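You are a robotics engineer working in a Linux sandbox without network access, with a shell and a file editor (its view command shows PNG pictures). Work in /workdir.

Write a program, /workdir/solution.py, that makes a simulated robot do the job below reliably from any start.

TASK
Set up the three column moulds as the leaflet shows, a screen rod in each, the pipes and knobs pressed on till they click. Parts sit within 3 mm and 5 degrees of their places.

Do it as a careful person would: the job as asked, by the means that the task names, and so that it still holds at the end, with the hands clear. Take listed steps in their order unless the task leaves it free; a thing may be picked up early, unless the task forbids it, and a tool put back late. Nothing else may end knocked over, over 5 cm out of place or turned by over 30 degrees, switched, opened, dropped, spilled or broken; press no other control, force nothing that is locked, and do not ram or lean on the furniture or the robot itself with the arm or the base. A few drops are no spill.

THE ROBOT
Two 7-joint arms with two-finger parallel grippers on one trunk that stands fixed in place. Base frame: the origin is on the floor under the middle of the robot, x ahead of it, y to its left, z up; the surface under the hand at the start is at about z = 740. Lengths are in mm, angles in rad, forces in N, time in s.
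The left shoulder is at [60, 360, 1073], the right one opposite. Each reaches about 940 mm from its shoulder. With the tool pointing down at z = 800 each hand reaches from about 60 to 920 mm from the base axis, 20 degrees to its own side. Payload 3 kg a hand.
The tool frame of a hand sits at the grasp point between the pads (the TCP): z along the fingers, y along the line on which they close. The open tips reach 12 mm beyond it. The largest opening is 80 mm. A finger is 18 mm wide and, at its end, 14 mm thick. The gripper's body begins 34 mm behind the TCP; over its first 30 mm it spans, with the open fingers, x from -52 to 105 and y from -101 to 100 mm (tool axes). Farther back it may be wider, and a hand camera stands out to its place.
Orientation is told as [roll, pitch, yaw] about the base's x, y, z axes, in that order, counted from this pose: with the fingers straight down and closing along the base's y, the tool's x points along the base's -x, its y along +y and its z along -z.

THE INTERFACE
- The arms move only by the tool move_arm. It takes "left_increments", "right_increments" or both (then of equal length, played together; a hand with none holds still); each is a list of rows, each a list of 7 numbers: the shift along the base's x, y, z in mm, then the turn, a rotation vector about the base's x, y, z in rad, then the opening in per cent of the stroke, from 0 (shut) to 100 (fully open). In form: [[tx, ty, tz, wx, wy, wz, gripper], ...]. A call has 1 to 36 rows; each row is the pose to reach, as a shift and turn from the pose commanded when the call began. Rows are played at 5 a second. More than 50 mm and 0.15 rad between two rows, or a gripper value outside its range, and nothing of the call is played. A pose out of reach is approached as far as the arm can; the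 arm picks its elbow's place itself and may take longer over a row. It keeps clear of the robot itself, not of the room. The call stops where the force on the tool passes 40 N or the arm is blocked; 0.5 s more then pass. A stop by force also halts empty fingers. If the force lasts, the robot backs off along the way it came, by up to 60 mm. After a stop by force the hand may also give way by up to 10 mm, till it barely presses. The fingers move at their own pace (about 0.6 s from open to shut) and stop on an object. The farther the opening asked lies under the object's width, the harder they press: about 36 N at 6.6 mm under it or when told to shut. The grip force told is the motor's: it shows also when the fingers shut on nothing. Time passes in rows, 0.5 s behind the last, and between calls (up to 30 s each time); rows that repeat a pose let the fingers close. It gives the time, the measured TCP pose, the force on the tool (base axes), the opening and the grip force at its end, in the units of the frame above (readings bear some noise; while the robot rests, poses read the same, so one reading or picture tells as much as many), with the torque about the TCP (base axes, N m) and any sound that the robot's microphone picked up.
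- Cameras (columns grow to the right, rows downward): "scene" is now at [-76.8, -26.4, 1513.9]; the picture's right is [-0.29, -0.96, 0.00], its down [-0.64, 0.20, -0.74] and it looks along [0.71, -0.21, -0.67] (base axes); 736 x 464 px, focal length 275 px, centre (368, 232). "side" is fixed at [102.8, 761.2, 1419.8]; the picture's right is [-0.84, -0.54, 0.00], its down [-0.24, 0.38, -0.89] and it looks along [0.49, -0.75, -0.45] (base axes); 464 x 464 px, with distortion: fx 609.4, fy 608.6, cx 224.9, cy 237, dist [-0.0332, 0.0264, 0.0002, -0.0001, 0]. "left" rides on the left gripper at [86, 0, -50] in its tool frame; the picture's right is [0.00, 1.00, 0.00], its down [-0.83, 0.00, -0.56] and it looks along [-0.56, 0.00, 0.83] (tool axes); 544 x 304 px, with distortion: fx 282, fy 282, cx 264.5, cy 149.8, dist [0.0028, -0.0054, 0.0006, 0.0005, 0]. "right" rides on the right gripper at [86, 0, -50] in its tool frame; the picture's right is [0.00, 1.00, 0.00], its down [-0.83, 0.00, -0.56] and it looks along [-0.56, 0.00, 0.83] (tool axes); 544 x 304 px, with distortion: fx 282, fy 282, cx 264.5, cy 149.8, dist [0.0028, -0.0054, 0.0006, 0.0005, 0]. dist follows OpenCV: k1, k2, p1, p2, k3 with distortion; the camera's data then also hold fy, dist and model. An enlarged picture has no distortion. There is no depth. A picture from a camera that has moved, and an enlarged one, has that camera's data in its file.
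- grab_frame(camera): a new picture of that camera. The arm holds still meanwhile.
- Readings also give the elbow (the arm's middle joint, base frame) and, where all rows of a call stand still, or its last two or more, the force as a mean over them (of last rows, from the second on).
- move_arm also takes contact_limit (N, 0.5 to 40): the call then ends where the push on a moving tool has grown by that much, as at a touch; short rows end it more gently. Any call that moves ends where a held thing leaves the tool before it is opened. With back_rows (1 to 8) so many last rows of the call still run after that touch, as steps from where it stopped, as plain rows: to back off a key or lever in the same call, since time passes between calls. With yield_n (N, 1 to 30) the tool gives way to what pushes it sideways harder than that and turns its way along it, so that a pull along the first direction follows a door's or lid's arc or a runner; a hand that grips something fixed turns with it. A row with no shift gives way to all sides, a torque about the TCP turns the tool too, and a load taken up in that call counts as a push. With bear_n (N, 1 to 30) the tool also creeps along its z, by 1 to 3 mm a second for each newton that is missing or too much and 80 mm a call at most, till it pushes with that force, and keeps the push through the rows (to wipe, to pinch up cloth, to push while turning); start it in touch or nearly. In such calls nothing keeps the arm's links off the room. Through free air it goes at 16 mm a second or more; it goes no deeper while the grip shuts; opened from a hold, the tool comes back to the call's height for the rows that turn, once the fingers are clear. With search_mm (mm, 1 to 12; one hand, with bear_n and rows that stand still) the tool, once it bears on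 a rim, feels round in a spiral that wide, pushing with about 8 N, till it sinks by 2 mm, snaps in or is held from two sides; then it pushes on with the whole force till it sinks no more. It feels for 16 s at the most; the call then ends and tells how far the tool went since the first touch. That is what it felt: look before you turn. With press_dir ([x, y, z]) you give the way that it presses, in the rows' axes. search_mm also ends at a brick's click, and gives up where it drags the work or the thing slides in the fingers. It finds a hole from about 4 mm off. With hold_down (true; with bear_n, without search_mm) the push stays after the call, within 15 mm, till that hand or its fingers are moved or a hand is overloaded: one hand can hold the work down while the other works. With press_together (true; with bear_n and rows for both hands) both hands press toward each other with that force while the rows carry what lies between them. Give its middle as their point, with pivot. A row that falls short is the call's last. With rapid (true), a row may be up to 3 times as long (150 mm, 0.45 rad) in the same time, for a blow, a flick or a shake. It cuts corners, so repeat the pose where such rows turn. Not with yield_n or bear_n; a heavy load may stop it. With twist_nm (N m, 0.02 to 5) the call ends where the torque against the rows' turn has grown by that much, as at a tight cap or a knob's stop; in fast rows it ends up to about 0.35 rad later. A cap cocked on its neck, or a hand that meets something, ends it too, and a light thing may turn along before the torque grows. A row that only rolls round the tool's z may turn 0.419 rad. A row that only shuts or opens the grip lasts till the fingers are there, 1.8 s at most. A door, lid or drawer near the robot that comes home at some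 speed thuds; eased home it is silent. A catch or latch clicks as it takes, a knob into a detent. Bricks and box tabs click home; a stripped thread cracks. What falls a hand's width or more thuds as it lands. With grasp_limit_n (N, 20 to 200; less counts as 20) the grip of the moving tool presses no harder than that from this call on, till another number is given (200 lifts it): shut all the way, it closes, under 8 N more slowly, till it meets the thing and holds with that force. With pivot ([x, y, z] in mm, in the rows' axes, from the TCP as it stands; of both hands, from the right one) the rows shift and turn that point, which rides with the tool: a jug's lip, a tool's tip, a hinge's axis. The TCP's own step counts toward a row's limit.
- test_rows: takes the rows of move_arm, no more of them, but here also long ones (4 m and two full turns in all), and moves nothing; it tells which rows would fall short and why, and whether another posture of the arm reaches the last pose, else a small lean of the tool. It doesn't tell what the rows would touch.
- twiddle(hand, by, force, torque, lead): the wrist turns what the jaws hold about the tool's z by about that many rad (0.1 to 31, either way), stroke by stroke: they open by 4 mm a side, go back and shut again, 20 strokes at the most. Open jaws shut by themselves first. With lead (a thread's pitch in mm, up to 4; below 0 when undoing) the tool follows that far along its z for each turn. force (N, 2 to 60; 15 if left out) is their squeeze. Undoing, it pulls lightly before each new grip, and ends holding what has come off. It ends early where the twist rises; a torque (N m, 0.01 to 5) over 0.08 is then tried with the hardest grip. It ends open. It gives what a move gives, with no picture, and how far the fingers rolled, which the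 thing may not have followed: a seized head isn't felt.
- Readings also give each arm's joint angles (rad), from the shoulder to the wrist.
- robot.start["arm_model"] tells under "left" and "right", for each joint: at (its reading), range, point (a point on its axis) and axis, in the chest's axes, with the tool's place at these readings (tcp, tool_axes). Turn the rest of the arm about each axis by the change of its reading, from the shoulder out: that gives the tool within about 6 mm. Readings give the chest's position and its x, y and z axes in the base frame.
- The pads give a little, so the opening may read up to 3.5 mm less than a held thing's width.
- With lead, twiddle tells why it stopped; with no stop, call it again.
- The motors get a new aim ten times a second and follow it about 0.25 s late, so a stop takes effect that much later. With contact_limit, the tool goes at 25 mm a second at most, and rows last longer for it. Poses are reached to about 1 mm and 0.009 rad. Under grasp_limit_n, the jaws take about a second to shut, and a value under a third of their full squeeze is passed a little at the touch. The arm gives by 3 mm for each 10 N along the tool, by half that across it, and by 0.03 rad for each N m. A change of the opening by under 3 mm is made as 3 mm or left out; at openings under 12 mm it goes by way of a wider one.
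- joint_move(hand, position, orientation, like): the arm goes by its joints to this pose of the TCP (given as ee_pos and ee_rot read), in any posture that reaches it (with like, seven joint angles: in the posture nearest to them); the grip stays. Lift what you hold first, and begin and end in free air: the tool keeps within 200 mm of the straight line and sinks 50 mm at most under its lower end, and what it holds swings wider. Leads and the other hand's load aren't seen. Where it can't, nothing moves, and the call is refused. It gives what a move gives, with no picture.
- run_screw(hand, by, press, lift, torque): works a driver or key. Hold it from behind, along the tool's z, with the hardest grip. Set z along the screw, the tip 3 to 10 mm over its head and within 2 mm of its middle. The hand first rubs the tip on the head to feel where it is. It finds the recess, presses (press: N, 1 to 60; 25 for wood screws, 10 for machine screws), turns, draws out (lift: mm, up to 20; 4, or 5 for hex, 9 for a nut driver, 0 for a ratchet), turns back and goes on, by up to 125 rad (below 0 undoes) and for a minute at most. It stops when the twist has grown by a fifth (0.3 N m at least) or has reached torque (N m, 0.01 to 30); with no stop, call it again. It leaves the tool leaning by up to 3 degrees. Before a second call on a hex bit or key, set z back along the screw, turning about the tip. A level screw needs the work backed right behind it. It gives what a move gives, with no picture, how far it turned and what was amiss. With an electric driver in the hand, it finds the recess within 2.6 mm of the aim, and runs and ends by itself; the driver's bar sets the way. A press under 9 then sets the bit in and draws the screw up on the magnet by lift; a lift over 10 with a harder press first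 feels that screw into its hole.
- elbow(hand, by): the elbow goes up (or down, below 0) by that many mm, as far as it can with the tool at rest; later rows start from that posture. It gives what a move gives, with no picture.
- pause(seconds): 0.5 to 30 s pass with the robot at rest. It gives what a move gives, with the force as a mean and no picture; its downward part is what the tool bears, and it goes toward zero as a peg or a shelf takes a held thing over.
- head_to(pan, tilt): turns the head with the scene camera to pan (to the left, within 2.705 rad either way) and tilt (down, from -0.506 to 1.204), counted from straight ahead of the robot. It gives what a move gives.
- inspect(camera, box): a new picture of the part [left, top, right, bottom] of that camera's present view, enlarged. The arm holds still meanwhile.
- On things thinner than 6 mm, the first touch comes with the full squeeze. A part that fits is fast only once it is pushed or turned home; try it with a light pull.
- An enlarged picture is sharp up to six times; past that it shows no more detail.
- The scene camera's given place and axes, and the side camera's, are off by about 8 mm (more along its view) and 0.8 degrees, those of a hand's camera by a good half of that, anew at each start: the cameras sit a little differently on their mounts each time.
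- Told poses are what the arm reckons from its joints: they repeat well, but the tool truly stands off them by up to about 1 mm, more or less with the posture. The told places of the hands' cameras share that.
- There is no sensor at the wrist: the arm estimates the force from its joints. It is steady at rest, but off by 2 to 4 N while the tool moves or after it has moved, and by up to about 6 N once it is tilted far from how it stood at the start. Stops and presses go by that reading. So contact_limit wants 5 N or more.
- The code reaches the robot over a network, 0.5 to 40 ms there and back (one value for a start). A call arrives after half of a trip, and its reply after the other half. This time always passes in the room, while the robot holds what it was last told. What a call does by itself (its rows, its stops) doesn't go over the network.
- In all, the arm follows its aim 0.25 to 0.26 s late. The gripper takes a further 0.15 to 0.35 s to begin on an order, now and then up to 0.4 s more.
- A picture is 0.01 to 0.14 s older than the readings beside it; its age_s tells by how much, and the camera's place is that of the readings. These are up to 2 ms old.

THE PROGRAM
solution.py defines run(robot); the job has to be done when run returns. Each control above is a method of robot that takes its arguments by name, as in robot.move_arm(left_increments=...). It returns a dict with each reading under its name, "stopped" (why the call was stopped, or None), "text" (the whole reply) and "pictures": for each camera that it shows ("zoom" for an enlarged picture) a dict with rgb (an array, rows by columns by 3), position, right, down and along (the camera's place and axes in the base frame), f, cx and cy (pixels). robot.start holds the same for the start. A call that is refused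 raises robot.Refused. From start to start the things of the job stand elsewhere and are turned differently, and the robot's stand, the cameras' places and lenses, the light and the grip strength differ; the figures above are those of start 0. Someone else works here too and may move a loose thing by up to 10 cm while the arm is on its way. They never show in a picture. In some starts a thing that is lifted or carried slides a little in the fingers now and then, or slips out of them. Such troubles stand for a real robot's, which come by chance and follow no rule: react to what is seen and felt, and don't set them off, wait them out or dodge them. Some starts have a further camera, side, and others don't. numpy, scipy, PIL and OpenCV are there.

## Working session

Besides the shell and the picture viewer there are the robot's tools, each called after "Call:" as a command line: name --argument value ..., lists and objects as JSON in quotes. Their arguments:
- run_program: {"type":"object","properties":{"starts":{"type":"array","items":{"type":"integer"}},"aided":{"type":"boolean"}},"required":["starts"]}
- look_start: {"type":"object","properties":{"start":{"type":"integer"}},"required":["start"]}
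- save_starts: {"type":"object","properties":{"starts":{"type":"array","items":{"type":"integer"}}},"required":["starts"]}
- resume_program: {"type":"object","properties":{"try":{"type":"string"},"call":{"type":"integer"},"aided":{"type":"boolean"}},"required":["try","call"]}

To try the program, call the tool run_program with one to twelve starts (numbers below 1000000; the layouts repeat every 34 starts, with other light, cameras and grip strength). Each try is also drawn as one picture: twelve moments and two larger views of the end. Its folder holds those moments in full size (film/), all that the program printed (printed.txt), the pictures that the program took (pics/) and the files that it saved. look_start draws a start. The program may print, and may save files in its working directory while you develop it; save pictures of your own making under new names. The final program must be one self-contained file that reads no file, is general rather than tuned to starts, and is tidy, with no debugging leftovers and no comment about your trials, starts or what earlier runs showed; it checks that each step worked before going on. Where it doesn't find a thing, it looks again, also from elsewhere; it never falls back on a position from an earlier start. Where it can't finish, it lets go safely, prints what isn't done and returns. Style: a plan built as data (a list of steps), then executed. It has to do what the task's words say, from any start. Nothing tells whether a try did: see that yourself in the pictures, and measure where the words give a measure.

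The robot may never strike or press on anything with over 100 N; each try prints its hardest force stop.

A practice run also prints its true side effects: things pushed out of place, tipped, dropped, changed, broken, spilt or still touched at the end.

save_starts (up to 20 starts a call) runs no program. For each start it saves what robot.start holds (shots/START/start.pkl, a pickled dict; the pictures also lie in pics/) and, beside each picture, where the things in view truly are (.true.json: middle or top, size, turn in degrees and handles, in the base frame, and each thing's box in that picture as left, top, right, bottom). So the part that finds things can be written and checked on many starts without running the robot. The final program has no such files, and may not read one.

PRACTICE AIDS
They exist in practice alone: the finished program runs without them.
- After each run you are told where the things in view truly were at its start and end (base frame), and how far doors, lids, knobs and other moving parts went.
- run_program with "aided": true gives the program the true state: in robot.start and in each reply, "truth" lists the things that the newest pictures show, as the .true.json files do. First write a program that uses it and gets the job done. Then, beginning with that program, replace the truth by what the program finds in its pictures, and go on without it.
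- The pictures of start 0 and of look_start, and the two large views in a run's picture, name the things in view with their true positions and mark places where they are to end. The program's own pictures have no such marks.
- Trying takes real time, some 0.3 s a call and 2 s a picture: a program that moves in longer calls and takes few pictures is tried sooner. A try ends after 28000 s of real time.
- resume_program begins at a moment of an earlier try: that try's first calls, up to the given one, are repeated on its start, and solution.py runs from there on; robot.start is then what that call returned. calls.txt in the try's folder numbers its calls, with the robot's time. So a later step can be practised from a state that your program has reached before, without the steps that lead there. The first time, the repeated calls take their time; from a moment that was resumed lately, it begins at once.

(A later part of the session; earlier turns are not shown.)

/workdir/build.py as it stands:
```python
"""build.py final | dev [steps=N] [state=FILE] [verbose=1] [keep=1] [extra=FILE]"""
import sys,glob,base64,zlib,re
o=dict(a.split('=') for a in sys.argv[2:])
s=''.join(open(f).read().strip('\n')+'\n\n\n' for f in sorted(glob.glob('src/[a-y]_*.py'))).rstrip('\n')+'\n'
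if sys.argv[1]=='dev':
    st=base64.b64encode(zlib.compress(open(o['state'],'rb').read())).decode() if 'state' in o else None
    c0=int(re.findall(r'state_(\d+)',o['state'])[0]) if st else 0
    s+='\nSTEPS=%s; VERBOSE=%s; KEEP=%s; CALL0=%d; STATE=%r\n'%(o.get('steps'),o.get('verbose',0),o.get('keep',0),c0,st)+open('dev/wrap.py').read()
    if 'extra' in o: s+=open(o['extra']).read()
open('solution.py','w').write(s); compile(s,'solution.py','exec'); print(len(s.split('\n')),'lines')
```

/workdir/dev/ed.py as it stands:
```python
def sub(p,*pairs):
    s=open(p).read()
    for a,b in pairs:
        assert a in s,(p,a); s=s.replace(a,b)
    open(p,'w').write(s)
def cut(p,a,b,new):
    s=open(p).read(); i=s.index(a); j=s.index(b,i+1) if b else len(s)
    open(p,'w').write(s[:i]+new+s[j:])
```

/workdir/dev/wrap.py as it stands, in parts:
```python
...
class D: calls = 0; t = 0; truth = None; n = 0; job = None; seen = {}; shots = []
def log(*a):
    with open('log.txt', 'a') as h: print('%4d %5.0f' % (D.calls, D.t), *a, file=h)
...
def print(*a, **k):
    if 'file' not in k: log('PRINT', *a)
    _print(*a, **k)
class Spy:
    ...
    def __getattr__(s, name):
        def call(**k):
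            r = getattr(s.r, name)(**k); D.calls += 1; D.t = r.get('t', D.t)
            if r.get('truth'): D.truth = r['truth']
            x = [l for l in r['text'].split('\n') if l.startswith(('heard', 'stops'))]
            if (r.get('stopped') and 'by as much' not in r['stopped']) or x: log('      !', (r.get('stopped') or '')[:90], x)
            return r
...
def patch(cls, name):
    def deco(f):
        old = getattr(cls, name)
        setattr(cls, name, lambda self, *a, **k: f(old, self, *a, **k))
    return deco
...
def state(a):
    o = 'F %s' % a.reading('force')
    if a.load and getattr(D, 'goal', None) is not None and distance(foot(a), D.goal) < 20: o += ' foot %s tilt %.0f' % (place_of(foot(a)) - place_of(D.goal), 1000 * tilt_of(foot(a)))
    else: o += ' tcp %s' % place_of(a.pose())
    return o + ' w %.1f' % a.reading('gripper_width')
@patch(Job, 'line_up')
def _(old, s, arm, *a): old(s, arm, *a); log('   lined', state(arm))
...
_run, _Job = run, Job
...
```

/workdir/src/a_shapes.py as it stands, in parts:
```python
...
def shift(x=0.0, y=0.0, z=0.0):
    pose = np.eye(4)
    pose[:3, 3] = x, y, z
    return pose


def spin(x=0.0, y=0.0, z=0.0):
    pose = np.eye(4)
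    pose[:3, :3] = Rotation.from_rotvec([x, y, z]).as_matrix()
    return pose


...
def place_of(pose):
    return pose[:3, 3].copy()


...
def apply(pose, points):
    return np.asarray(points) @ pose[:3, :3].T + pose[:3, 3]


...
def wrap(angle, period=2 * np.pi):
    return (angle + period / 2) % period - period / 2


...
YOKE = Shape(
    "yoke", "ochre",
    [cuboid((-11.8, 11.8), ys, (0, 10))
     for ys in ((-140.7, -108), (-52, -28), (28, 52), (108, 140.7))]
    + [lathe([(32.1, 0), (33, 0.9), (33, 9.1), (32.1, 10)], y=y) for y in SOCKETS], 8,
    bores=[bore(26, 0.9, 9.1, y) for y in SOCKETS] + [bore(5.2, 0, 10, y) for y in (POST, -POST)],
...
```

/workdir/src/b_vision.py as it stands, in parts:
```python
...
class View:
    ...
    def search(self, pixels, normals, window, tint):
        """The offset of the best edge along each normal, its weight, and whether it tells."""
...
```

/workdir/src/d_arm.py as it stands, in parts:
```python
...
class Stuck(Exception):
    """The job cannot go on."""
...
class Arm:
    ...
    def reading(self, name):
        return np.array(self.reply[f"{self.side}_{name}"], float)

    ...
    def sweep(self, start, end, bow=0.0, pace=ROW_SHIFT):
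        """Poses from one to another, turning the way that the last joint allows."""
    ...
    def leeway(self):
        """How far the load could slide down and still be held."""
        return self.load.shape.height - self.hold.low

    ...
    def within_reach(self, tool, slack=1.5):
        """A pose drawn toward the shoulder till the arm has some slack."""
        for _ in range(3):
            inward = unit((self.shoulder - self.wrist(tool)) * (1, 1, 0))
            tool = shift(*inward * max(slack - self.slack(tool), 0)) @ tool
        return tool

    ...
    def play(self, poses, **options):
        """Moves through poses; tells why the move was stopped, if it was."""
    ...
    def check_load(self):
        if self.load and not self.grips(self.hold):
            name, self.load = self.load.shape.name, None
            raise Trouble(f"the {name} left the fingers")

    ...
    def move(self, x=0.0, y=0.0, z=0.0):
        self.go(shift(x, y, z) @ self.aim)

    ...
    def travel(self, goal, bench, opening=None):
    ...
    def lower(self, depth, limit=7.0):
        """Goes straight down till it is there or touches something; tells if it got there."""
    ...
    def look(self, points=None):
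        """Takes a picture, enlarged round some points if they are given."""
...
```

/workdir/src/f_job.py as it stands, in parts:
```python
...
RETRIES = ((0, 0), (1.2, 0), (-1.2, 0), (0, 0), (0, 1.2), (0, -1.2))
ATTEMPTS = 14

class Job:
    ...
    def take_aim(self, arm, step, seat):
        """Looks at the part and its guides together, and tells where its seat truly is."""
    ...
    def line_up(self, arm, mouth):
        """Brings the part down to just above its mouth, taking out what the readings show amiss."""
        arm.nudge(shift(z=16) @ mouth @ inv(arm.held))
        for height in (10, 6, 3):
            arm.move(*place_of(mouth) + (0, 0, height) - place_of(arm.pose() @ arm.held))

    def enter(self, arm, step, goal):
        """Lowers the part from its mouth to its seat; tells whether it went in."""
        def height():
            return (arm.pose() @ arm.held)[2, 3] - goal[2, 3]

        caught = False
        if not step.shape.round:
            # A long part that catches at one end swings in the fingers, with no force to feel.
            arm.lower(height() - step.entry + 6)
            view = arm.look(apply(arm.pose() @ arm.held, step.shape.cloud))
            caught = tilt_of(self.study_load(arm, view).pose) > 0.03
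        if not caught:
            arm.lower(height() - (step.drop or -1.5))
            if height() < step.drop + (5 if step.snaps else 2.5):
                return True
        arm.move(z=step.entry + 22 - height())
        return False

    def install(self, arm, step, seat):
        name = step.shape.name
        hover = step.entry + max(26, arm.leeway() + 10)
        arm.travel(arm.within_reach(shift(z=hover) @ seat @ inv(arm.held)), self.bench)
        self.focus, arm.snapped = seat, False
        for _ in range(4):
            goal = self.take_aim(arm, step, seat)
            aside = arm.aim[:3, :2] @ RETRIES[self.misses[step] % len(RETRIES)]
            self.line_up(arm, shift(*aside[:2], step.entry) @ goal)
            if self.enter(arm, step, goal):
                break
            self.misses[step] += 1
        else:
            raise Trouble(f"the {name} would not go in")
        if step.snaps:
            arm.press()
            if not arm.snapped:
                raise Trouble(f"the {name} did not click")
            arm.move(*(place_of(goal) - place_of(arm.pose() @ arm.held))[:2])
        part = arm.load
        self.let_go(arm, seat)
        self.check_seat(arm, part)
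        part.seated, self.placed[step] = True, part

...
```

```bash
cd /workdir && sed -n '/TOPPLE bung/,$p' runs/015_start13/log.txt | cut -c1-210 | grep -v -e 'sight' -e 'lined' -e 'held' | head -150
```

```text
  58    85 == TOPPLE bung (92, 5, -0.6)
  58    85 no take
  58    85 == STEP 2 bung -80.0
  58    85 fetch left bung [831.73  -9.6 ] lean 0.60 hold 56 0.0 [600.   8.] cost 162
  63    96 left cam [-2.61  0.36  7.05] [4. 1. 6.]
  70   107    lower True F [-0.3  1.4 -0.4] tcp [830.3  -8.8 767.1] w 74.0
  73   114    inhand [-0.24 -0.68  0.36] [-6.  2. -1.] 0.66 1.00 true[600.0, 9.0, 803.0] tilt 0 d=[-0.31 -1.4  -0.04]
  76   117    lower True F [-1.6  1.8  4.7] tcp [600.1   8.  767.4] w 54.5
  76   117    let go F [-1.6  1.8  4.7] tcp [600.1   8.  767.4] w 54.5
  78   122 fetch right bung [600.   8.] lean 0.32 hold 44 0.0 final cost 31
  86   137    lower True F [-3.2  0.   1.3] tcp [601.2    7.93 778.  ] w 62.2
  89   145    inhand [ 0.22 -0.36  0.31] [-0. -1. -1.] 0.68 1.00 true[824.0, -390.0, 801.0] tilt 0 d=[ 0.23 -1.38  0.31]
  89   145    aim [-0.06 -0.1   0.21] ['0.46 0.92']
  94   150    lower True F [-2.6  0.   4.3] foot [0.43 0.46 0.5 ] tilt 1 w 42.5
  94   150    let go F [-2.6  0.   4.3] foot [0.43 0.46 0.5 ] tilt 1 w 42.5
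  97   154    seat [0.   0.82 0.32] [-1. -1. -0.] 0.98 1.00 true[825.0, -389.0, 765.0] tilt 0 d=[-0.27 -1.26  0.32]
  97   154 == STEP 3 pipe 80.0
  97   154 fetch right pipe [ 623.94 -147.86] lean 0.00 hold 50 0.0 final cost 2
 103   162    lower True F [-1.9  1.  -0.6] tcp [ 624.5  -147.97  835.7 ] w 67.5
 106   168    inhand [-0.26 -0.21  0.88] [-3.  3. -0.] 0.29 1.00 true[825.0, -230.0, 873.0] tilt 0 d=[-0.45 -0.74  0.57]
 106   168    aim [-0.14  0.08  0.11] ['0.60 1.00']
 112   175    lower False F [-1.6  0.6  1.4] foot [0.17 0.17 2.36] tilt 4 w 49.0
 116   178       !  ['heard: snap']
 117   179    press [8, 14, 20, 23, 4] True F [-2.5  0.4  3.7] foot [0.95 0.6  0.76] tilt 5 w 49.0
 118   180    let go F [-0.7  0.7  3. ] foot [0.79 0.47 0.66] tilt 5 w 49.0
 121   183    seat [ 0.11 -0.35  0.28] [-0. -3. -1.] 0.87 0.95 true[825.0, -230.0, 825.0] tilt 0 d=[-0.1  -1.41  0.28]
 121   183 == STEP 4 pipe 0.0
 121   183 fetch right pipe [ 749.05 -115.91] lean 0.00 hold 50 0.0 final cost 4
 127   190    lower True F [-1.5 -0.8  0. ] tcp [ 748.6  -114.87  836.1 ] w 68.0
 130   198    inhand [-0.54 -0.49  1.12] [-2.  5. -2.] 0.34 1.00 true[825.0, -310.0, 872.0] tilt 1 d=[-0.84 -0.97  1.43]
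 130   198    aim [-0.14  0.39  0.1 ] ['0.60 0.97']
 136   204    lower True F [-4.  -1.1  4.7] foot [ 0.16 -0.21  1.92] tilt 2 w 49.5
 139   207       !  ['heard: snap']
 140   208    press [10, 17, 22, 2] True F [-2.5  0.8  2.5] foot [0.19 0.32 0.92] tilt 3 w 49.5
 141   209    let go F [-1.8  2.   3.1] foot [0.21 0.14 0.92] tilt 5 w 49.5
 144   211    seat [-0.14 -0.71  0.11] [-2. -2. -0.] 0.84 0.94 true[825.0, -310.0, 825.0] tilt 0 d=[-0.39 -1.7   0.11]
 144   211 == TOPPLE pipe (35, 5, -0.17)
 145   211 fetch right pipe [ 828.12 -124.84] lean 0.17 hold 50 0.0 [811.2  -89.03] cost 6
 151   218    lower True F [-1.6  1.   0.9] tcp [ 828.   -124.37  837.  ] w 67.5
 153   226    let go F [-0.9  1.6  0.4] tcp [776.1  -44.97 837.5 ] w 48.5
 156   233 == STEP 5 pipe -80.0
 156   233    missing ['pipe']
 158   238    suspects pipe ['[769.83 -37.5  765.  ] 90 (1.00 0.94)'] cpu 0
 164   244    identify pipe True [770.14 -37.88 765.  ] tilt 90 head 128 rate 0.85 3 true[770.0, -37.0, 765.0] tilt 90 d=[ 0.14 -0.88  0.  ] cpu 1
 164   244    still missing [] after 1 views
 164   244       tilted mould pipe [770.0, -37.0, 765.0] 90
 165   244    righting pipe 90 pipe to tilt 90 lift 0.0 lean 0 > 0 cpu 0
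 165   244 fetch right pipe [736.34   5.51] lean 1.57 hold 50 0.0 [740.5  -16.37] cost 58
 171   256    lower True F [-2.1  0.4  0.1] tcp [792.9  -67.17 764.8 ] w 68.0
 174   261    inhand [-0.01 -0.02  0.34] [-1. -1. -2.] 0.29 1.00 true[767.0, -63.0, 820.0] tilt 90 d=[ 0.32 -1.25  0.01]
 176   264    lower True F [-4.9 -1.5  5.1] tcp [786.9  -95.77 764.8 ] w 48.2
 176   264    let go F [-4.9 -1.5  5.1] tcp [786.9  -95.77 764.8 ] w 48.2
 184   275    identify pipe True [765.25 -64.62 765.  ] tilt 90 head -61 rate 0.87 3 true[765.0, -64.0, 765.0] tilt 90 d=[ 0.25 -0.62  0.  ] cpu 1
 186   275    righting pipe 90 pipe to tilt 3 lift 0.0 lean 21 > 66 cpu 0
 186   275 fetch right pipe [ 792.19 -112.57] lean 1.20 hold 50 0.0 [765.46 -64.33] cost 78
 192   284    lower True F [-1.8  0.3  1. ] tcp [747.   -31.57 765.1 ] w 68.0
 195   294    inhand [-0.95 -0.77  0.09] [-7. 10.  6.] 0.17 0.92 true[767.0, -64.0, 850.0] tilt 3 d=[ 0.7  -0.07  1.24]
 198   298    lower False F [-1.2  0.2  2.9] tcp [769.8  -63.97 834.4 ] w 49.0
 198   298    let go F [-1.2  0.2  2.9] tcp [769.8  -63.97 834.4 ] w 49.0
 206   309    identify pipe True [764.44 -65.77 795.  ] tilt 0 head 0 rate 0.81 3 true[765.0, -64.0, 795.0] tilt 0 d=[-0.56 -1.77  0.  ] cpu 2
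 206   309 fetch right pipe [764.44 -65.77] lean 0.00 hold 50 0.0 final cost 4
 212   318    lower True F [-1.6  0.1  0.6] tcp [765.3  -65.57 835.7 ] w 68.0
 215   325    inhand [-0.62  0.08  1.28] [-0.  3. -1.] 0.34 1.00 true[825.0, -390.0, 873.0] tilt 0 d=[-0.6  -0.55  0.98]
 215   325    aim [-0.24  0.94  0.11] ['0.61 1.00']
 221   331    lower False F [-2.3  0.   0.9] foot [ 0.37 -0.07  2.57] tilt 2 w 49.5
 225   335       !  ['heard: snap']
 226   336    press [8, 13, 19, 25, 4] True F [-1.8  1.   3.5] foot [-0.13 -0.17  1.37] tilt 2 w 49.5
 227   337    let go F [-1.2  0.9  3.2] foot [-0.23 -0.17  1.37] tilt 2 w 49.5
 230   340    seat [-0.28  0.8   0.72] [-3. -2. -1.] 0.96 0.99 true[825.0, -389.0, 825.0] tilt 0 d=[-0.66 -1.15  0.72]
 230   340 == STEP 6 yoke 0
 230   340 fetch right yoke [ 712.11 -314.6 ] lean 0.00 hold 31 0.0 [624. -88.] cost 105
 234   345 PRINT Trying again, as a part is not where it was.
 234   345    missing ['yoke']
 236   348    suspects yoke ['[ 658.78 -312.56  745.  ] 0 (1.00 0.80)', '[ 658.66 -392.63  745.  ] 0 (0.85 0.58)'] cpu 1
 242   356    identify yoke True [ 659.32 -312.74  745.  ] tilt 0 head 0 rate 0.83 3 true[659.0, -312.0, 745.0] tilt 0 d=[ 0.32 -0.74  0.  ] cpu 2
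 242   356    still missing [] after 1 views
 242   356 fetch right yoke [ 659.32 -312.74] lean 0.00 hold 31 0.0 [624. -88.] cost 106
 248   366    lower True F [-2.9  0.9  0.1] tcp [ 659.8  -272.47  754.4 ] w 48.5
 251   373    inhand [-0.86 -0.08  0.3 ] [ 0.  7. -3.] 0.37 0.99 true[623.0, -87.0, 777.0] tilt 1 d=[ 0.2  -0.9   0.18]
 254   376    lower True F [-3.8 -0.8  7.2] tcp [624.8  -47.97 754.4 ] w 29.5
 254   376    let go F [-3.8 -0.8  7.2] tcp [624.8  -47.97 754.4 ] w 29.5
 256   381 fetch right yoke [624. -88.] lean 0.00 hold 66 0.0 final cost 52
 262   389    lower True F [-1.   0.1  0. ] tcp [624.8  -88.07 754.3 ] w 80.0
 265   395    inhand [0.18 0.1  0.25] [-8. -2. -1.] 0.47 0.98 true[825.0, -310.0, 911.0] tilt 0 d=[-0.63 -1.13 -0.35]
 265   395    aim [-0.08  0.28  0.24] ['0.27 1.00', '0.30 0.72', '0.36 0.80']
 270   400    lower True F [-3.2  0.5 -1.2] foot [ 0.06 -0.34 43.91] tilt 3 w 63.5
 271   400    inhand [0.12 0.91 2.58] [118.   1.  57.] 0.18 0.68 true[825.0, -310.0, 879.0] tilt 1 d=[-0.03 -0.83  2.69]
 273   402    inhand [ 0.13 -0.87 -2.74] [-117.   -0.  -57.] 0.48 0.97 true[825.0, -310.0, 904.0] tilt 1 d=[-0.02 -0.82  0.19]
 273   402    aim [0.1  0.12 0.19] ['0.19 1.00', '0.33 0.71', '0.37 0.55']
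 279   407    lower True F [-4.1  1.1  5.6] foot [ 0.68 -0.76 48.2 ] tilt 6 w 63.8
 280   407    inhand [-0.23 -0.54  0.86] [-26.   1.   1.] 0.47 0.89 true[826.0, -311.0, 883.0] tilt 2 d=[-0.6  -1.1   1.24]
 282   409    inhand [ 0.08  0.44 -0.5 ] [-16.  -1.   0.] 0.48 0.98 true[825.0, -312.0, 902.0] tilt 2 d=[-0.56 -0.52  0.24]
 282   409    aim [ 0.06 -0.07  0.1 ] ['0.11 1.00', '0.33 0.66', '0.38 0.29']
 287   413    lower True F [-3.1 -0.7  5.1] foot [-0.    1.   46.77] tilt 13 w 63.8
 288   413    inhand [ 0.16  0.42 -0.15] [41. -2.  0.] 0.47 0.78 true[825.0, -310.0, 882.0] tilt 3 d=[ 0.    0.01 -0.28]
 290   415    inhand [-0.02 -0.18  0.01] [ 1.  0. -0.] 0.47 0.97 true[825.0, -309.0, 904.0] tilt 3 d=[-0.47 -0.74 -0.09]
 290   415    aim [ 0.25 -0.11  0.31] ['0.23 1.00', '0.34 0.79', '0.37 0.21']
 295   420    lower True F [-2.5  1.2 -0.9] foot [ 0.48  0.11 44.18] tilt 3 w 63.5
 296   420    inhand [-0.2   0.84  2.  ] [99.  4. 51.] 0.19 0.76 true[826.0, -311.0, 880.0] tilt 1 d=[-0.59  0.24  1.47]
 297   421 PRINT Trying again, as the yoke would not go in.
 299   425    inhand [-0.09 -1.46 -1.77] [-104.    1.  -51.] 0.48 1.00 true[623.0, -88.0, 778.0] tilt 5 d=[ 0.06 -0.89  0.45]
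 301   427    lower True F [-2.7 -0.1 -0.5] tcp [624.1  -88.27 755.9 ] w 63.5
 301   427    let go F [-2.7 -0.1 -0.5] tcp [624.1  -88.27 755.9 ] w 63.5
 309   439    identify yoke True [624.42 -87.9  744.79] tilt 0 head 179 rate 0.80 3 true[624.0, -87.0, 745.0] tilt 0 d=[ 0.42 -0.9  -0.21] cpu 3
 309   439 fetch right yoke [624.45 -87.9 ] lean 0.00 hold 31 0.0 [624. -88.] cost 99
 315   451    lower True F [-2.8  1.4  0. ] tcp [ 624.7  -127.77  754.5 ] w 48.5
 318   456    inhand [-0.31 -0.19  0.38] [-2. 19. -4.] 0.41 0.99 true[623.0, -88.0, 777.0] tilt 0 d=[-0.   -0.35  0.06]
 321   460    lower True F [-3.9  1.   2.8] tcp [ 624.6  -127.77  754.1 ] w 29.5
 321   460    let go F [-3.9  1.   2.8] tcp [ 624.6  -127.77  754.1 ] w 29.5
 323   464 fetch right yoke [624. -88.] lean 0.00 hold 66 0.0 final cost 52
 329   472    lower True F [-1.6  1.5  0.7] tcp [623.8  -87.57 755.2 ] w 80.0
 332   478    inhand [0.31 0.31 0.46] [-5. -2.  2.] 0.47 0.98 true[825.0, -310.0, 911.0] tilt 1 d=[-0.46 -0.69  0.56]
 332   478    aim [0.06 0.07 0.28] ['0.29 1.00', '0.32 0.83', '0.35 0.45']
 338   484    lower True F [-1.7  0.9 -1.5] foot [-0.76 -0.4  43.38] tilt 6 w 63.8
 339   484    inhand [0.26 0.58 2.88] [129.  -9. -58.] 0.18 0.70 true[824.0, -311.0, 878.0] tilt 0 d=[ 0.3  -0.46  3.51]
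 341   486    inhand [-0.07 -1.05 -3.21] [-137.    4.   56.] 0.48 0.97 true[824.0, -311.0, 904.0] tilt 0 d=[-0.37 -0.45  0.44]
 341   486    aim [ 0.06 -0.07  0.21] ['0.18 1.00', '0.32 0.73', '0.36 0.53']
 346   490    lower True F [-3.  -0.6  4.9] foot [ 1.28  0.26 47.32] tilt 11 w 63.8
 347   490    inhand [-0.24 -0.22  1.14] [-20.   4.  -0.] 0.48 0.97 true[826.0, -310.0, 883.0] tilt 2 d=[-0.04 -0.96  0.67]
 349   492    inhand [ 0.09  0.23 -0.64] [-17.  -0.   4.] 0.47 0.96 true[826.0, -311.0, 903.0] tilt 2 d=[-0.08 -0.17  0.23]
 349   492    aim [ 0.26 -0.06  0.23] ['0.14 1.00', '0.35 0.75', '0.38 0.37']
 354   496    lower True F [-3.1  1.3  5.2] foot [ 0.74 -0.46 47.41] tilt 7 w 63.8
 355   496    inhand [-0.03 -0.48  1.6 ] [-26.  -0.  -4.] 0.53 0.90 true[826.0, -311.0, 882.0] tilt 3 d=[-0.21 -0.92  2.24]
 357   497    inhand [ 0.08  0.42 -1.93] [-24.  -0.   2.] 0.54 0.94 true[825.0, -311.0, 902.0] tilt 2 d=[ 0.05 -0.32  0.41]
 357   497    aim [ 0.04 -0.21  0.23] ['0.13 1.00', '0.35 0.76', '0.41 0.25']
 363   504    lower False F [-2.6  1.1  0.6] foot [ 0.08 -0.87 49.82] tilt 4 w 63.8
 364   504    inhand [-0.23 -0.29  0.2 ] [-7.  0. -2.] 0.52 0.88 true[825.0, -312.0, 885.0] tilt 0 d=[-0.28 -0.41  0.25]
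 368   508    lower False F [-0.4  2.3 -0.2] foot [ 0.2  -0.6  40.71] tilt 19 w 63.8
 369   509 PRINT Trying again, as the yoke would not go in.
 371   513    inhand [ 0.12 -1.05  0.31] [-159.   -3.    2.] 0.63 0.90 true[623.0, -88.0, 779.0] tilt 8 d=[ 0.63 -0.46 -0.29]
 373   516       ! stopped in row 3 (right hand): the force on the tool passed its limit at 40 N (the reading ['stops so far: 1, the hardest at 40 N']
 374   517       ! stopped in row 1 (right hand): the force on the tool changed by as much as was asked; the  ['stops so far: 1, the hardest at 40 N']
 374   517    lower False F [-2.1 -0.6 -1.8] tcp [624.   -89.97 755.2 ] w 63.8
 374   517    let go F [-2.1 -0.6 -1.8] tcp [624.   -89.97 755.2 ] w 63.8
 375   518       !  ['stops so far: 1, the hardest at 40 N']
 376   521       !  ['stops so far: 1, the hardest at 40 N']
 377   525       !  ['stops so far: 1, the hardest at 40 N']
 379   527       !  ['stops so far: 1, the hardest at 40 N']
 381   529       !  ['stops so far: 1, the hardest at 40 N']
 382   529    identify yoke True [624.43 -88.06 744.75] tilt 0 head -172 rate 0.80 3 true[624.0, -87.0, 745.0] tilt 0 d=[ 0.43 -1.06 -0.25] cpu 4
 382   529 fetch right yoke [624.46 -88.05] lean 0.00 hold 31 0.0 [624. -88.] cost 99
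 383   536       !  ['stops so far: 1, the hardest at 40 N']
 385   538       !  ['stops so far: 1, the hardest at 40 N']
 387   540       !  ['stops so far: 1, the hardest at 40 N']
 388   541       !  ['stops so far: 1, the hardest at 40 N']
 388   541    lower True F [-2.8 -0.4  0.4] tcp [ 625.   -127.97  754.7 ] w 48.8
 389   542       !  ['stops so far: 1, the hardest at 40 N']
 390   547       !  ['stops so far: 1, the hardest at 40 N']
 391   547    inhand [-0.77 -0.03  0.7 ] [-2. 18. -2.] 0.46 1.00 true[623.0, -87.0, 778.0] tilt 0 d=[-0.19 -0.87  0.25]
 392   548       !  ['stops so far: 1, the hardest at 40 N']
```

```bash
cd /workdir && sed -n '/TOPPLE rod/,$p' runs/015_start13/log.txt | cut -c1-210 | grep -v -e 'sight' -e 'lined' -e 'held' -e 'stops so far' | head -40; echo ------; sed -n '/TOPPLE bung/,$p' runs/015_start3/log.txt | cut -c1-200 | grep -e TOPPLE -e PRINT -e righting -e identify -e suspects -e missing -e STEP -e tilted -e 'no '
```

```text
 488   653 == TOPPLE rod (35, 5, -0.17)
 489   653 fetch right rod [ 610.01 -455.52] lean 0.17 hold 6 0.0 [812.36 -99.27] cost 0
 493   661    lower True F [-1.5  0.9  0.3] tcp [ 611.7  -457.27  858.7 ] w 30.5
 496   671    let go F [-3.5  0.2  1.5] tcp [778.3  -39.17 854.3 ] w 5.2
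 499   678 == STEP 7 rod 80.0
 499   678    missing ['rod']
 501   683    suspects rod ['[767.85 -18.34 752.21] 98 (1.00 0.97)'] cpu 0
 507   689    identify rod True [768.19 -17.88 752.21] tilt 98 head 119 rate 0.81 3 true[768.0, -17.0, 752.0] tilt 98 d=[ 0.19 -0.88  0.21] cpu 3
 507   689    still missing [] after 1 views
 507   689       tilted flower screen rod [768.0, -17.0, 752.0] 98
 508   689    righting rod 98 rod to tilt 98 lift 0.0 lean 0 > 0 cpu 0
 508   689 fetch right rod [801.84 -79.65] lean 1.71 hold 6 0.0 [ 749.79 -131.95] cost 64
 514   700    lower True F [-1.3  1.6  1.7] tcp [763.6   -9.87 753.7 ] w 29.8
 517   706    inhand [0.12 0.37 0.78] [-20.   5.   0.] 0.92 0.69 true[768.0, -63.0, 814.0] tilt 98 d=[ 0.33 -0.74 -1.13]
 519   710    lower True F [-2.   0.8  1.6] tcp [769.9  -55.07 754.2 ] w 4.5
 519   710    let go F [-2.   0.8  1.6] tcp [769.9  -55.07 754.2 ] w 4.5
 527   723    identify rod True [757.65 -60.06 752.21] tilt 98 head 68 rate 0.80 3 true[758.0, -59.0, 752.0] tilt 98 d=[-0.35 -1.06  0.21] cpu 2
 528   723    righting rod 98 rod to tilt 98 lift 0.0 lean 0 > 0 cpu 0
 528   723 fetch right rod [ 731.34 -125.29] lean 1.71 hold 6 0.0 [ 741.08 -128.99] cost 56
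 534   732    lower True F [-2.9  0.7  1.1] tcp [761.5  -51.97 754.5 ] w 30.2
 537   738    inhand [ 0.29 -0.41 -5.4 ] [-33.  13.   5.] 0.26 0.81 true[768.0, -63.0, 814.0] tilt 98 d=[-0.14 -1.17 -7.88]
 539   741    lower True F [-2.2  0.1 -0.5] tcp [770.8  -54.97 760.1 ] w 5.0
 539   741    let go F [-2.2  0.1 -0.5] tcp [770.8  -54.97 760.1 ] w 5.0
 547   753    identify rod True [767.74 -60.89 751.83] tilt 98 head 68 rate 0.77 3 true[767.0, -60.0, 752.0] tilt 98 d=[ 0.74 -0.89 -0.17] cpu 4
 548   753    righting rod 98 rod to tilt 98 lift 0.0 lean 0 > 0 cpu 0
 548   753 fetch right rod [ 740.88 -125.88] lean 1.71 hold 6 0.0 [ 741.09 -128.97] cost 57
 554   764    lower True F [-2.   0.8  0.4] tcp [770.9  -53.17 753.9 ] w 30.2
 557   770    inhand [ 0.46  0.4  -0.21] [10. -4.  3.] 0.94 0.81 true[768.0, -63.0, 813.0] tilt 98 d=[ 0.6  -0.06  1.01]
 559   772    lower True F [-4.6  0.7  4. ] tcp [771.4  -56.87 754.1 ] w 4.8
 559   772    let go F [-4.6  0.7  4. ] tcp [771.4  -56.87 754.1 ] w 4.8
 567   785    identify rod True [766.49 -63.89 752.21] tilt 98 head 66 rate 0.84 3 true[766.0, -63.0, 752.0] tilt 98 d=[ 0.49 -0.89  0.21] cpu 2
 568   785    righting rod 98 rod to tilt 98 lift 0.0 lean 0 > 0 cpu 0
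 568   785 fetch right rod [ 738.05 -128.22] lean 1.71 hold 6 0.0 [ 741.08 -128.99] cost 56
 574   795    lower True F [-1.6  0.4  0.7] tcp [770.   -56.07 755.  ] w 29.8
 577   800    inhand [0.69 0.41 0.17] [ 6. -3.  5.] 0.94 0.79 true[769.0, -63.0, 813.0] tilt 98 d=[-0.38 -0.38  0.65]
 580   805    lower True F [-3.2  0.8  2.9] tcp [771.3  -56.07 754.6 ] w 4.5
 580   805    let go F [-3.2  0.8  2.9] tcp [771.3  -56.07 754.6 ] w 4.5
 588   817    identify rod True [766.9  -63.41 752.6 ] tilt 98 head 66 rate 0.80 3 true[767.0, -63.0, 752.0] tilt 98 d=[-0.1  -0.41  0.6 ] cpu 3
 589   817    righting rod 98 rod to tilt 98 lift 0.4 lean 0 > 0 cpu 0
 589   817 fetch right rod [ 738.65 -127.83] lean 1.71 hold 6 0.0 [ 741.08 -128.99] cost 55
------
  59    87 == TOPPLE bung (92, 5, -0.6)
  59    87 no take
  59    87 == STEP 2 bung -80.0
  97   155 == STEP 3 pipe 80.0
 119   183 == STEP 4 pipe 0.0
 142   211 == TOPPLE pipe (35, 5, -0.17)
 154   232 == STEP 5 pipe -80.0
 154   232    missing ['pipe']
 156   235    suspects pipe ['[694.5  -37.73 765.  ] 90 (1.00 0.83)'] cpu 1
 162   242    identify pipe True [694.22 -37.95 765.  ] tilt 90 head -122 rate 0.85 3 true[694.0, -37.0, 765.0] tilt 90 d=[ 0.22 -0.95  0.  ] cpu 1
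 162   242    still missing [] after 1 views
 162   242       tilted mould pipe [694.0, -37.0, 765.0] 90
 163   242    righting pipe 90 pipe to tilt 0 lift 0.0 lean 28 > 62 cpu 0
 183   277    identify pipe True [729.05 -86.1  794.14] tilt 0 head -172 rate 0.89 3 true[729.0, -86.0, 795.0] tilt 180 d=[ 0.05 -0.1  -0.86] cpu 3
 206   308 == STEP 6 yoke 0
 247   362 == TOPPLE rod (35, 5, -0.17)
 257   384 == STEP 7 rod 80.0
 257   384    missing ['rod']
 259   387    suspects rod ['[721.12 -84.77 752.21] 98 (1.00 0.99)'] cpu 0
 265   393    identify rod True [721.99 -80.47 752.21] tilt 98 head -17 rate 0.90 3 true[722.0, -80.0, 752.0] tilt 98 d=[-0.01 -0.47  0.21] cpu 2
 265   393    still missing [] after 1 views
 265   393       tilted flower screen rod [722.0, -80.0, 752.0] 98
 265   393       tilted mould pipe [824.0, -390.0, 825.0] 180
 266   393    righting rod 98 rod to tilt 6 lift 0.0 lean 21 > 71 cpu 0
 287   430    identify rod True [641.56 -60.22 811.  ] tilt 0 head 0 rate 0.89 3 true[642.0, -60.0, 811.0] tilt 0 d=[-0.44 -0.22  0.  ] cpu 4
 303   459 == STEP 8 rod 0.0
 318   484 == STEP 9 rod -80.0
 333   508 == TOPPLE lid (95, 5, -0.6)
 346   534 == STEP 10 lid 80.0
 346   534    missing ['lid']
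 348   540    suspects lid ['[ 711.16 -549.47  768.  ] 90 (1.00 0.92)'] cpu 0
 354   547    identify lid True [ 711.35 -549.16  768.  ] tilt 90 head 134 rate 0.89 3 true[712.0, -549.0, 768.0] tilt 90 d=[-0.65 -0.16  0.  ] cpu 1
 354   547    still missing [] after 1 views
 354   547       tilted guide lid [712.0, -549.0, 768.0] 90
 354   547       tilted mould pipe [824.0, -390.0, 825.0] 180
 355   547    righting lid 90 lid to tilt 17 lift 0.0 lean 28 > 45 cpu 0
 374   579    identify lid True [ 695.11 -517.85  750.  ] tilt 0 head 0 rate 0.94 3 true[695.0, -518.0, 750.0] tilt 0 d=[0.11 0.15 0.  ] cpu 1
 391   603 == TOPPLE lid (105, 60, -0.6)
 409   630 == STEP 11 lid 0.0
 409   630    missing ['lid']
 412   636    suspects lid ['[ 809.29 -591.29  750.  ] 0 (1.00 0.87)'] cpu 0
 418   643    identify lid True [ 809.7  -591.86  750.  ] tilt 0 head 0 rate 0.94 3 true[810.0, -592.0, 750.0] tilt 0 d=[-0.3   0.14  0.  ] cpu 1
 418   643    still missing [] after 1 views
 418   643       tilted mould pipe [824.0, -390.0, 825.0] 180
 435   667 == STEP 12 lid -80.0
 452   690 == TOPPLE knob (70, 20, 0)
 464   715 == STEP 13 knob 80.0
 464   715    missing ['knob']
 466   720    suspects knob ['[ 643.09 -415.32  751.5 ] 90 (1.00 0.73)', '[ 933.71 -624.1   751.5 ] 90 (0.71 0.82)', '[ 935.22 -581.36  751.5 ] 90 (0.68 0.83)', '[ 533.65 -459.69  751.  ] 0 (0.71 0.60
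 472   728    identify knob True [ 644.15 -415.13  751.5 ] tilt 90 head 61 rate 0.95 3 true[644.0, -415.0, 751.0] tilt 90 d=[ 0.15 -0.13  0.5 ] cpu 1
 472   728    still missing [] after 1 views
 472   728       tilted mould pipe [824.0, -389.0, 825.0] 180
 472   728       tilted pull knob [644.0, -415.0, 751.0] 90
 473   728    righting knob 90 knob to tilt 17 lift 0.8 lean 49 > 24 cpu 0
 493   759    identify knob True [ 642.76 -423.1   751.  ] tilt 0 head 0 rate 0.97 3 true[643.0, -423.0, 751.0] tilt 0 d=[-0.24 -0.1   0.  ] cpu 1
 514   785 == TOPPLE knob (50, 120, 0)
 526   806 == STEP 14 knob 0.0
 526   806    missing ['knob']
 528   809    suspects knob ['[ 941.17 -584.27  751.  ] 0 (0.69 0.84)', '[ 940.08 -628.08  751.  ] 0 (0.73 0.65)', '[ 533.7  -458.33  751.  ] 0 (0.70 0.60)', '[845.8  156.29 751.  ] 0 (0.43 0.91)', '[
 534   817    identify knob False [ 943.13 -592.27  751.74] tilt 18 head 23 rate 0.20 3 true[643.0, -423.0, 751.0] tilt 0 d=[ 300.13 -169.27    0.74] cpu 0
 540   825    identify knob False [ 945.07 -633.2   752.97] tilt 16 head 50 rate 0.07 3 true[643.0, -423.0, 751.0] tilt 0 d=[ 302.07 -210.2     1.97] cpu 0
 546   833    identify knob False [ 531.78 -463.71  746.17] tilt 5 head -88 rate 0.12 3 true[643.0, -423.0, 751.0] tilt 0 d=[-111.22  -40.71   -4.83] cpu 0
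 548   836    suspects knob ['[ 533.19 -287.24  751.  ] 0 (0.67 0.69)', '[533.2  232.93 751.  ] 0 (0.65 0.64)'] cpu 1
 554   844    identify knob False [ 533.96 -291.52  738.33] tilt 6 head -11 rate 0.03 3 true[643.0, -423.0, 751.0] tilt 0 d=[-109.04  131.48  -12.67] cpu 0
 560   852    identify knob False [535.64 231.61 743.15] tilt 5 head -172 rate 0.04 3 true[825.0, -231.0, 923.0] tilt 0 d=[-289.36  462.61 -179.85] cpu 0
 562   856    suspects knob ['[805.94  99.39 751.  ] 0 (0.57 0.67)'] cpu 0
 568   863    identify knob False [790.25  83.56 756.04] tilt 2 head -129 rate 0.55 3 true[825.0, -231.0, 923.0] tilt 0 d=[ -34.75  314.56 -166.96] cpu 0
 570   866    suspects knob [] cpu 0
 572   870    suspects knob [] cpu 0
 574   873    suspects knob [] cpu 0
 576   876    suspects knob ['[680.78 108.1  751.  ] 0 (0.75 0.69)', '[801.74  97.83 751.  ] 0 (0.59 0.71)'] cpu 0
 582   883    identify knob False [679.23 120.23 759.86] tilt 11 head 143 rate 0.48 3 true[825.0, -231.0, 923.0] tilt 0 d=[-145.77  351.23 -163.14] cpu 0
 588   892    identify knob False [790.47  84.04 754.52] tilt 2 head 41 rate 0.53 3 true[825.0, -231.0, 923.0] tilt 0 d=[ -34.53  315.04 -168.48] cpu 0
 590   894    suspects knob ['[821.52 147.53 751.  ] 0 (0.61 0.74)', '[677.47 118.6  751.  ] 0 (0.62 0.66)', '[698.94 156.56 751.  ] 0 (0.58 0.63)'] cpu 0
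 596   901    identify knob False [809.75 144.85 752.64] tilt 19 head 170 rate 0.07 3 true[825.0, -231.0, 923.0] tilt 0 d=[ -15.25  375.85 -170.36] cpu 0
 602   909    identify knob False [680.18 125.95 748.9 ] tilt 9 head 149 rate 0.47 3 true[825.0, -231.0, 923.0] tilt 0 d=[-144.82  356.95 -174.1 ] cpu 0
 608   917    identify knob False [704.96 158.85 745.4 ] tilt 12 head -69 rate 0.14 3 true[825.0, -231.0, 923.0] tilt 0 d=[-120.04  389.85 -177.6 ] cpu 1
 610   922    suspects knob [] cpu 0
 612   924    suspects knob [] cpu 0
 614   927    suspects knob [] cpu 0
 616   929    suspects knob ['[869.25 169.43 751.  ] 0 (0.41 0.90)'] cpu 0
 622   937    identify knob False [869.39 169.53 751.77] tilt 0 head 14 rate 0.00 3 true[825.0, -231.0, 923.0] tilt 0 d=[  44.39  400.53 -171.23] cpu 0
 624   940    suspects knob ['[702.96 187.81 751.  ] 0 (0.81 0.67)', '[823.44  95.57 751.  ] 0 (0.75 0.62)', '[ 943.21 -603.52  751.  ] 0 (0.60 0.72)'] cpu 0
 630   948    identify knob False [706.48 182.15 742.51] tilt 23 head -15 rate 0.27 3 true[825.0, -231.0, 923.0] tilt 0 d=[-118.52  413.15 -180.49] cpu 1
 636   956    identify knob False [826.97 103.98 757.28] tilt 10 head 22 rate 0.16 3 true[825.0, -231.0, 923.0] tilt 0 d=[   1.97  334.98 -165.72] cpu 0
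 642   966    identify knob False [ 938.29 -609.4   762.53] tilt 9 head -116 rate 0.04 3 true[643.0, -423.0, 751.0] tilt 0 d=[ 295.29 -186.4    11.53] cpu 0
 642   966    still missing ['knob'] after 13 views
 642   966       tilted pull knob [163.0, 6.0, 58.0] 140
 642   966       tilted mould pipe [824.0, -389.0, 825.0] 180
 663   990 == STEP 15 knob -80.0
 663   990    missing ['knob']
 665   992    suspects knob ['[ 933.61 -581.86  751.5 ] 90 (0.84 0.75)', '[ 533.28 -459.34  751.  ] 0 (0.61 0.70)', '[846.62 156.16 751.  ] 0 (0.44 0.88)', '[694.12  66.75 751.  ] 0 (0.54 0.56)'] cpu 
 671  1000    identify knob False [ 922.5  -579.82  752.59] tilt 84 head -112 rate 0.25 3 true[824.0, -309.0, 923.0] tilt 0 d=[  98.5  -270.82 -170.41] cpu 0
 677  1008    identify knob False [ 534.81 -468.44  739.89] tilt 2 head 145 rate 0.17 3 true[824.0, -309.0, 923.0] tilt 0 d=[-289.19 -159.44 -183.11] cpu 0
 683  1016    identify knob False [833.47 152.22 754.11] tilt 3 head -71 rate 0.06 3 true[825.0, -231.0, 923.0] tilt 0 d=[   8.47  383.22 -168.89] cpu 0
 685  1019    suspects knob ['[807.14 100.37 751.  ] 0 (0.59 0.68)'] cpu 0
 691  1026    identify knob False [790.59  83.58 755.21] tilt 1 head -126 rate 0.56 3 true[825.0, -231.0, 923.0] tilt 0 d=[ -34.41  314.58 -167.79] cpu 0
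 693  1030    suspects knob [] cpu 0
 695  1033    suspects knob ['[534.53 237.26 751.  ] 0 (0.79 0.81)', '[814.69  94.84 751.  ] 0 (0.72 0.57)'] cpu 0
 701  1040    identify knob False [533.63 238.27 740.19] tilt 33 head -178 rate 0.02 3 true[825.0, -231.0, 923.0] tilt 0 d=[-291.37  469.27 -182.81] cpu 0
 707  1049    identify knob False [798.43  87.5  752.66] tilt 1 head 8 rate 0.40 3 true[825.0, -231.0, 923.0] tilt 0 d=[ -26.57  318.5  -170.34] cpu 0
 709  1053    suspects knob [] cpu 0
 711  1057    suspects knob [] cpu 0
 713  1060    suspects knob ['[801.91  98.37 751.  ] 0 (0.58 0.72)', '[681.52 107.82 751.  ] 0 (0.72 0.58)'] cpu 0
 719  1066    identify knob False [790.78  84.28 754.13] tilt 3 head 50 rate 0.55 3 true[825.0, -231.0, 923.0] tilt 0 d=[ -34.22  315.28 -168.87] cpu 0
 725  1074    identify knob False [679.8  122.68 758.24] tilt 8 head 106 rate 0.43 3 true[825.0, -231.0, 923.0] tilt 0 d=[-145.2   353.68 -164.76] cpu 0
 727  1076    suspects knob ['[677.15 119.41 751.  ] 0 (0.62 0.80)', '[822.34 148.97 751.  ] 0 (0.61 0.74)', '[700.4  157.84 751.  ] 0 (0.58 0.63)'] cpu 0
 733  1085    identify knob False [680.03 124.93 750.38] tilt 5 head 160 rate 0.39 3 true[825.0, -231.0, 923.0] tilt 0 d=[-144.97  355.93 -172.62] cpu 0
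 739  1093    identify knob False [810.22 146.42 752.79] tilt 20 head 170 rate 0.07 3 true[825.0, -231.0, 923.0] tilt 0 d=[ -14.78  377.42 -170.21] cpu 0
 745  1100    identify knob False [704.19 157.5  746.57] tilt 11 head -82 rate 0.14 3 true[825.0, -231.0, 923.0] tilt 0 d=[-120.81  388.5  -176.43] cpu 1
 747  1105    suspects knob ['[ 937.05 -595.54  751.  ] 0 (0.99 0.56)'] cpu 0
 754  1113    identify knob False [ 936.92 -589.05  746.9 ] tilt 7 head -13 rate 0.17 3 true[824.0, -309.0, 923.0] tilt 0 d=[ 112.92 -280.05 -176.1 ] cpu 0
 756  1116    suspects knob [] cpu 0
 758  1118    suspects knob [] cpu 0
 760  1121    suspects knob ['[869.04 168.84 751.  ] 0 (0.44 0.92)', '[709.02  73.28 751.  ] 0 (0.41 0.80)'] cpu 0
 766  1129    identify knob False [870.27 168.62 751.04] tilt 0 head 22 rate 0.00 3 true[825.0, -231.0, 923.0] tilt 0 d=[  45.27  399.62 -171.96] cpu 0
 772  1137    identify knob False [702.25  84.38 750.4 ] tilt 1 head 149 rate 0.50 3 true[825.0, -231.0, 923.0] tilt 0 d=[-122.75  315.38 -172.6 ] cpu 0
 774  1140    suspects knob ['[703.32 188.3  751.  ] 0 (0.81 0.66)', '[822.88  95.56 751.  ] 0 (0.75 0.64)', '[ 944.1  -604.24  751.  ] 0 (0.56 0.78)'] cpu 0
 780  1147    identify knob False [706.45 181.47 742.67] tilt 16 head -28 rate 0.24 3 true[825.0, -231.0, 923.0] tilt 0 d=[-118.55  412.47 -180.33] cpu 1
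 786  1155    identify knob False [821.85 100.79 749.84] tilt 3 head 27 rate 0.14 3 true[825.0, -231.0, 923.0] tilt 0 d=[  -3.15  331.79 -173.16] cpu 0
 792  1165    identify knob False [ 939.08 -610.85  761.23] tilt 5 head -162 rate 0.09 3 true[824.0, -309.0, 923.0] tilt 0 d=[ 115.08 -301.85 -161.77] cpu 0
 792  1165    still missing ['knob'] after 13 views
 792  1165       tilted pull knob [163.0, 6.0, 58.0] 140
 792  1165       tilted mould pipe [824.0, -389.0, 825.0] 180
 792  1165 PRINT Giving up, as no knob was found within reach.
 793  1168 PRINT Not done: the knob at -80 mm along the base.
 793  1168 PRINT END placed 15 real 2106 s cpu 78
```

```bash
cd /workdir && python - <<'E'
import re,glob,collections
c=collections.defaultdict(list)
for f in sorted(glob.glob('runs/01[1-5]_*/log.txt')):
    cur=None;n=0
    for l in open(f).read().split('\n')+['0 0 == STEP 99 end']:
        m=re.search(r'== STEP (\d+) (\w+)',l)
        if m:
            if cur: c[cur].append((n,f))
            cur=m.group(2);n=0
        if ' lined ' in l: n+=1
for k,v in c.items(): print(k,len(v),[(n,f.split('/')[1]) for n,f in v if n>1])
E
grep -h -A2 'lined' runs/012_*/log.txt | grep -B1 -A0 'tilt.* w 6[34]' | cut -c1-150 | head -40
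```

```text
bung 61 [(2, '012_start8')]
pipe 60 []
yoke 19 [(2, '011_start7'), (15, '015_start13'), (2, '015_start3')]
rod 51 [(2, '012_start11')]
lid 45 []
knob 43 []
--
 214   322    lined F [ 0.  -1.  -0.1] foot [ 0.12  0.62 53.52] tilt 7 w 63.7
 215   325    lower True F [ 1.9 -2.3  1.9] foot [-0.05  0.12  4.91] tilt 5 w 63.7
 215   325    let go F [ 1.9 -2.3  1.9] foot [-0.05  0.12  4.91] tilt 5 w 63.7
--
--
 211   307    lined F [ 0.6 -0.7  1.2] foot [ 0.38  0.14 52.5 ] tilt 4 w 63.8
 212   309    lower True F [1.8 0.6 2. ] foot [0.68 0.14 5.4 ] tilt 4 w 63.8
 212   309    let go F [1.8 0.6 2. ] foot [0.68 0.14 5.4 ] tilt 4 w 63.8
--
--
 198   287    lined F [ 0.6 -0.8  1.2] foot [ 0.91  1.14 53.29] tilt 5 w 63.6
 200   291    lower True F [-0.4 -1.4  3.4] foot [1.02 0.9  6.09] tilt 6 w 63.6
 200   291    let go F [-0.4 -1.4  3.4] foot [1.02 0.9  6.09] tilt 6 w 63.6
--
--
 185   264    lined F [-0.5  1.2  0.2] foot [ 0.19 -0.23 52.93] tilt 5 w 63.6
 186   266    lower True F [-0.6  0.9 -1.1] foot [ 0.09 -0.46  4.83] tilt 4 w 63.6
 186   266    let go F [-0.6  0.9 -1.1] foot [ 0.09 -0.46  4.83] tilt 4 w 63.6
--
--
 169   243    lined F [-2.5 -1.1 -0.3] foot [ 0.26  0.34 52.68] tilt 6 w 63.8
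 170   245    lower True F [-1.8  1.  -0.6] foot [0.35 0.84 5.38] tilt 6 w 63.8
 170   245    let go F [-1.8  1.  -0.6] foot [0.35 0.84 5.38] tilt 6 w 63.8
--
--
 195   276    lined F [-0.3 -0.8 -1.3] foot [-0.31 -0.02 53.19] tilt 6 w 63.7
 196   278    lower True F [-0.7 -0.3  2. ] foot [-0.21  0.28  5.09] tilt 6 w 63.7
 196   278    let go F [-0.7 -0.3  2. ] foot [-0.21  0.28  5.09] tilt 6 w 63.7
--
--
 193   283    lined F [-0.3 -0.3 -0.8] foot [-0.37  0.43 52.83] tilt 4 w 63.8
 194   285    lower True F [-0.2 -0.5  0.9] foot [-0.17  0.13  4.83] tilt 4 w 63.8
 194   285    let go F [-0.2 -0.5  0.9] foot [-0.17  0.13  4.83] tilt 4 w 63.8
--
--
 185   281    lined F [-1.3  0.   0.1] foot [-0.75  0.1  53.26] tilt 5 w 63.7
 186   283    lower True F [-0.6  0.8 -0.7] foot [-0.35  0.4   4.86] tilt 5 w 63.7
 186   283    let go F [-0.6  0.8 -0.7] foot [-0.35  0.4   4.86] tilt 5 w 63.7
--
```

```bash
cd /workdir && python - <<'E'
import sys; sys.path.insert(0,'dev')
from ed import *
cut('src/f_job.py','    def enter(self, arm, step, goal):','    def install(','''    def thread(self, arm, mouth):
        """Dips the yoke's near side past the rims of the pipes and draws them into its rings."""
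        near = np.sign((arm.shoulder - place_of(mouth)) @ mouth[:3, 0])
        level = mouth @ shift(z=-3) @ inv(mouth) @ arm.aim
        marks = [arm.aim] + [mouth @ shift(near * x, 0, z) @ spin(y=near * tilt) @ inv(mouth) @ level
                             for x, z, tilt in THREADING]
        poses = [pose for start, end in zip(marks, marks[1:])
                 for pose in arm.sweep(start, end, pace=2.5)[1:] + [end]]
        rest = arm.reading("ft_torque")
        stopped = arm.play(poses, contact_limit=14)
        arm.check_load()
        return not stopped and abs((arm.reading("ft_torque") - rest) @ mouth[:3, 0]) < 0.3

    def enter(self, arm, step, goal):
        """Lowers the part from its mouth to its seat; tells whether it went in."""
        def height():
            return (arm.pose() @ arm.held)[2, 3] - goal[2, 3]

        if step.shape is not YOKE or self.thread(arm, shift(z=step.entry) @ goal):
            arm.lower(height() - (step.drop or -1.5))
            if height() < step.drop + (5 if step.snaps else 2.5):
                return True
        arm.move(z=step.entry + 22 - height())
        return False

''')
sub('src/f_job.py',('ATTEMPTS = 14','''# The yoke's way over the rims of the pipes: shift toward the robot, height and tilt.
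THREADING = ((6, 7, 0.2), (6, 2, 0.2), (-3, 2, 0.2), (-2.5, -5, 0), (0, -8, 0))
ATTEMPTS = 14'''))
sub('dev/wrap.py',("if (r.get('stopped') and 'by as much' not in r['stopped']) or x:","x = [l for l in x if l.startswith('heard')]\n            if (r.get('stopped') and 'by as much' not in r['stopped']) or x:"),
("@patch(Job, 'line_up')","""@patch(Job, 'thread')
def _(old, s, arm, *a):
    t0, f0 = arm.reading('ft_torque'), arm.reading('force'); r = old(s, arm, *a)
    log('   thread', r, 'dT', arm.reading('ft_torque') - t0, 'dF', arm.reading('force') - f0, state(arm)); return r
@patch(Job, 'line_up')"""))
E
cat > /tmp/x.py <<'E'

def install(self, arm, step, seat):
    hover = step.entry + max(26, arm.leeway() + 10)
    arm.travel(arm.within_reach(shift(z=hover) @ seat @ inv(arm.held)), self.bench)
    for off in [(0,0,0,0),(2,0,0,0),(-2,0,0,0),(0,2,0,0),(0,-2,0,0),(0,0,1.5,0),(0,0,-1.5,0),(0,0,0,.02),(0,0,0,-.02),(2,2,0,0),(-2,-2,0,0),(0,3,0,0),(0,-3,0,0),(3,0,0,0),(-3,0,0,0),(0,2,-1,0),(0,-2,1,0),(0,5,0,0),(0,0,0,.05)]:
        log('OFFSET', off)
        try: goal = self.take_aim(arm, step, seat)
        except Trouble as t: log(t); break
        mouth = shift(*off[:3]) @ shift(z=step.entry) @ goal @ spin(z=off[3])
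        self.line_up(arm, mouth); self.thread(arm, mouth)
        arm.look(apply(arm.pose() @ arm.held, step.shape.cloud)); log('     ', [(x['name'][-4:], x['centre'], x['tilt']) for x in D.truth if x['name'][-4:] in ('pipe', 'yoke')])
        arm.move(z=34)
    raise Stuck('done')
_Job.install = install
E
grep -n 'STEP 6' runs/015_start*/log.txt; ls runs/015_start13/state*; sed -n 228,232p runs/015_start13/calls.txt; python build.py dev keep=1 extra=/tmp/x.py state=runs/015_start13/state_0230.pkl
```

```text
runs/015_start13/log.txt:124: 230   340 == STEP 6 yoke 0
runs/015_start3/log.txt:114: 206   308 == STEP 6 yoke 0
runs/015_start13/state_0023.pkl
runs/015_start13/state_0040.pkl
runs/015_start13/state_0058.pkl
runs/015_start13/state_0097.pkl
runs/015_start13/state_0121.pkl
runs/015_start13/state_0156.pkl
runs/015_start13/state_0230.pkl
runs/015_start13/state_0499.pkl
228 338.2 s move_arm
229 339.5 s move_arm
230 339.5 s inspect
231 342.6 s move_arm
232 342.7 s grab_frame
1830 lines
```

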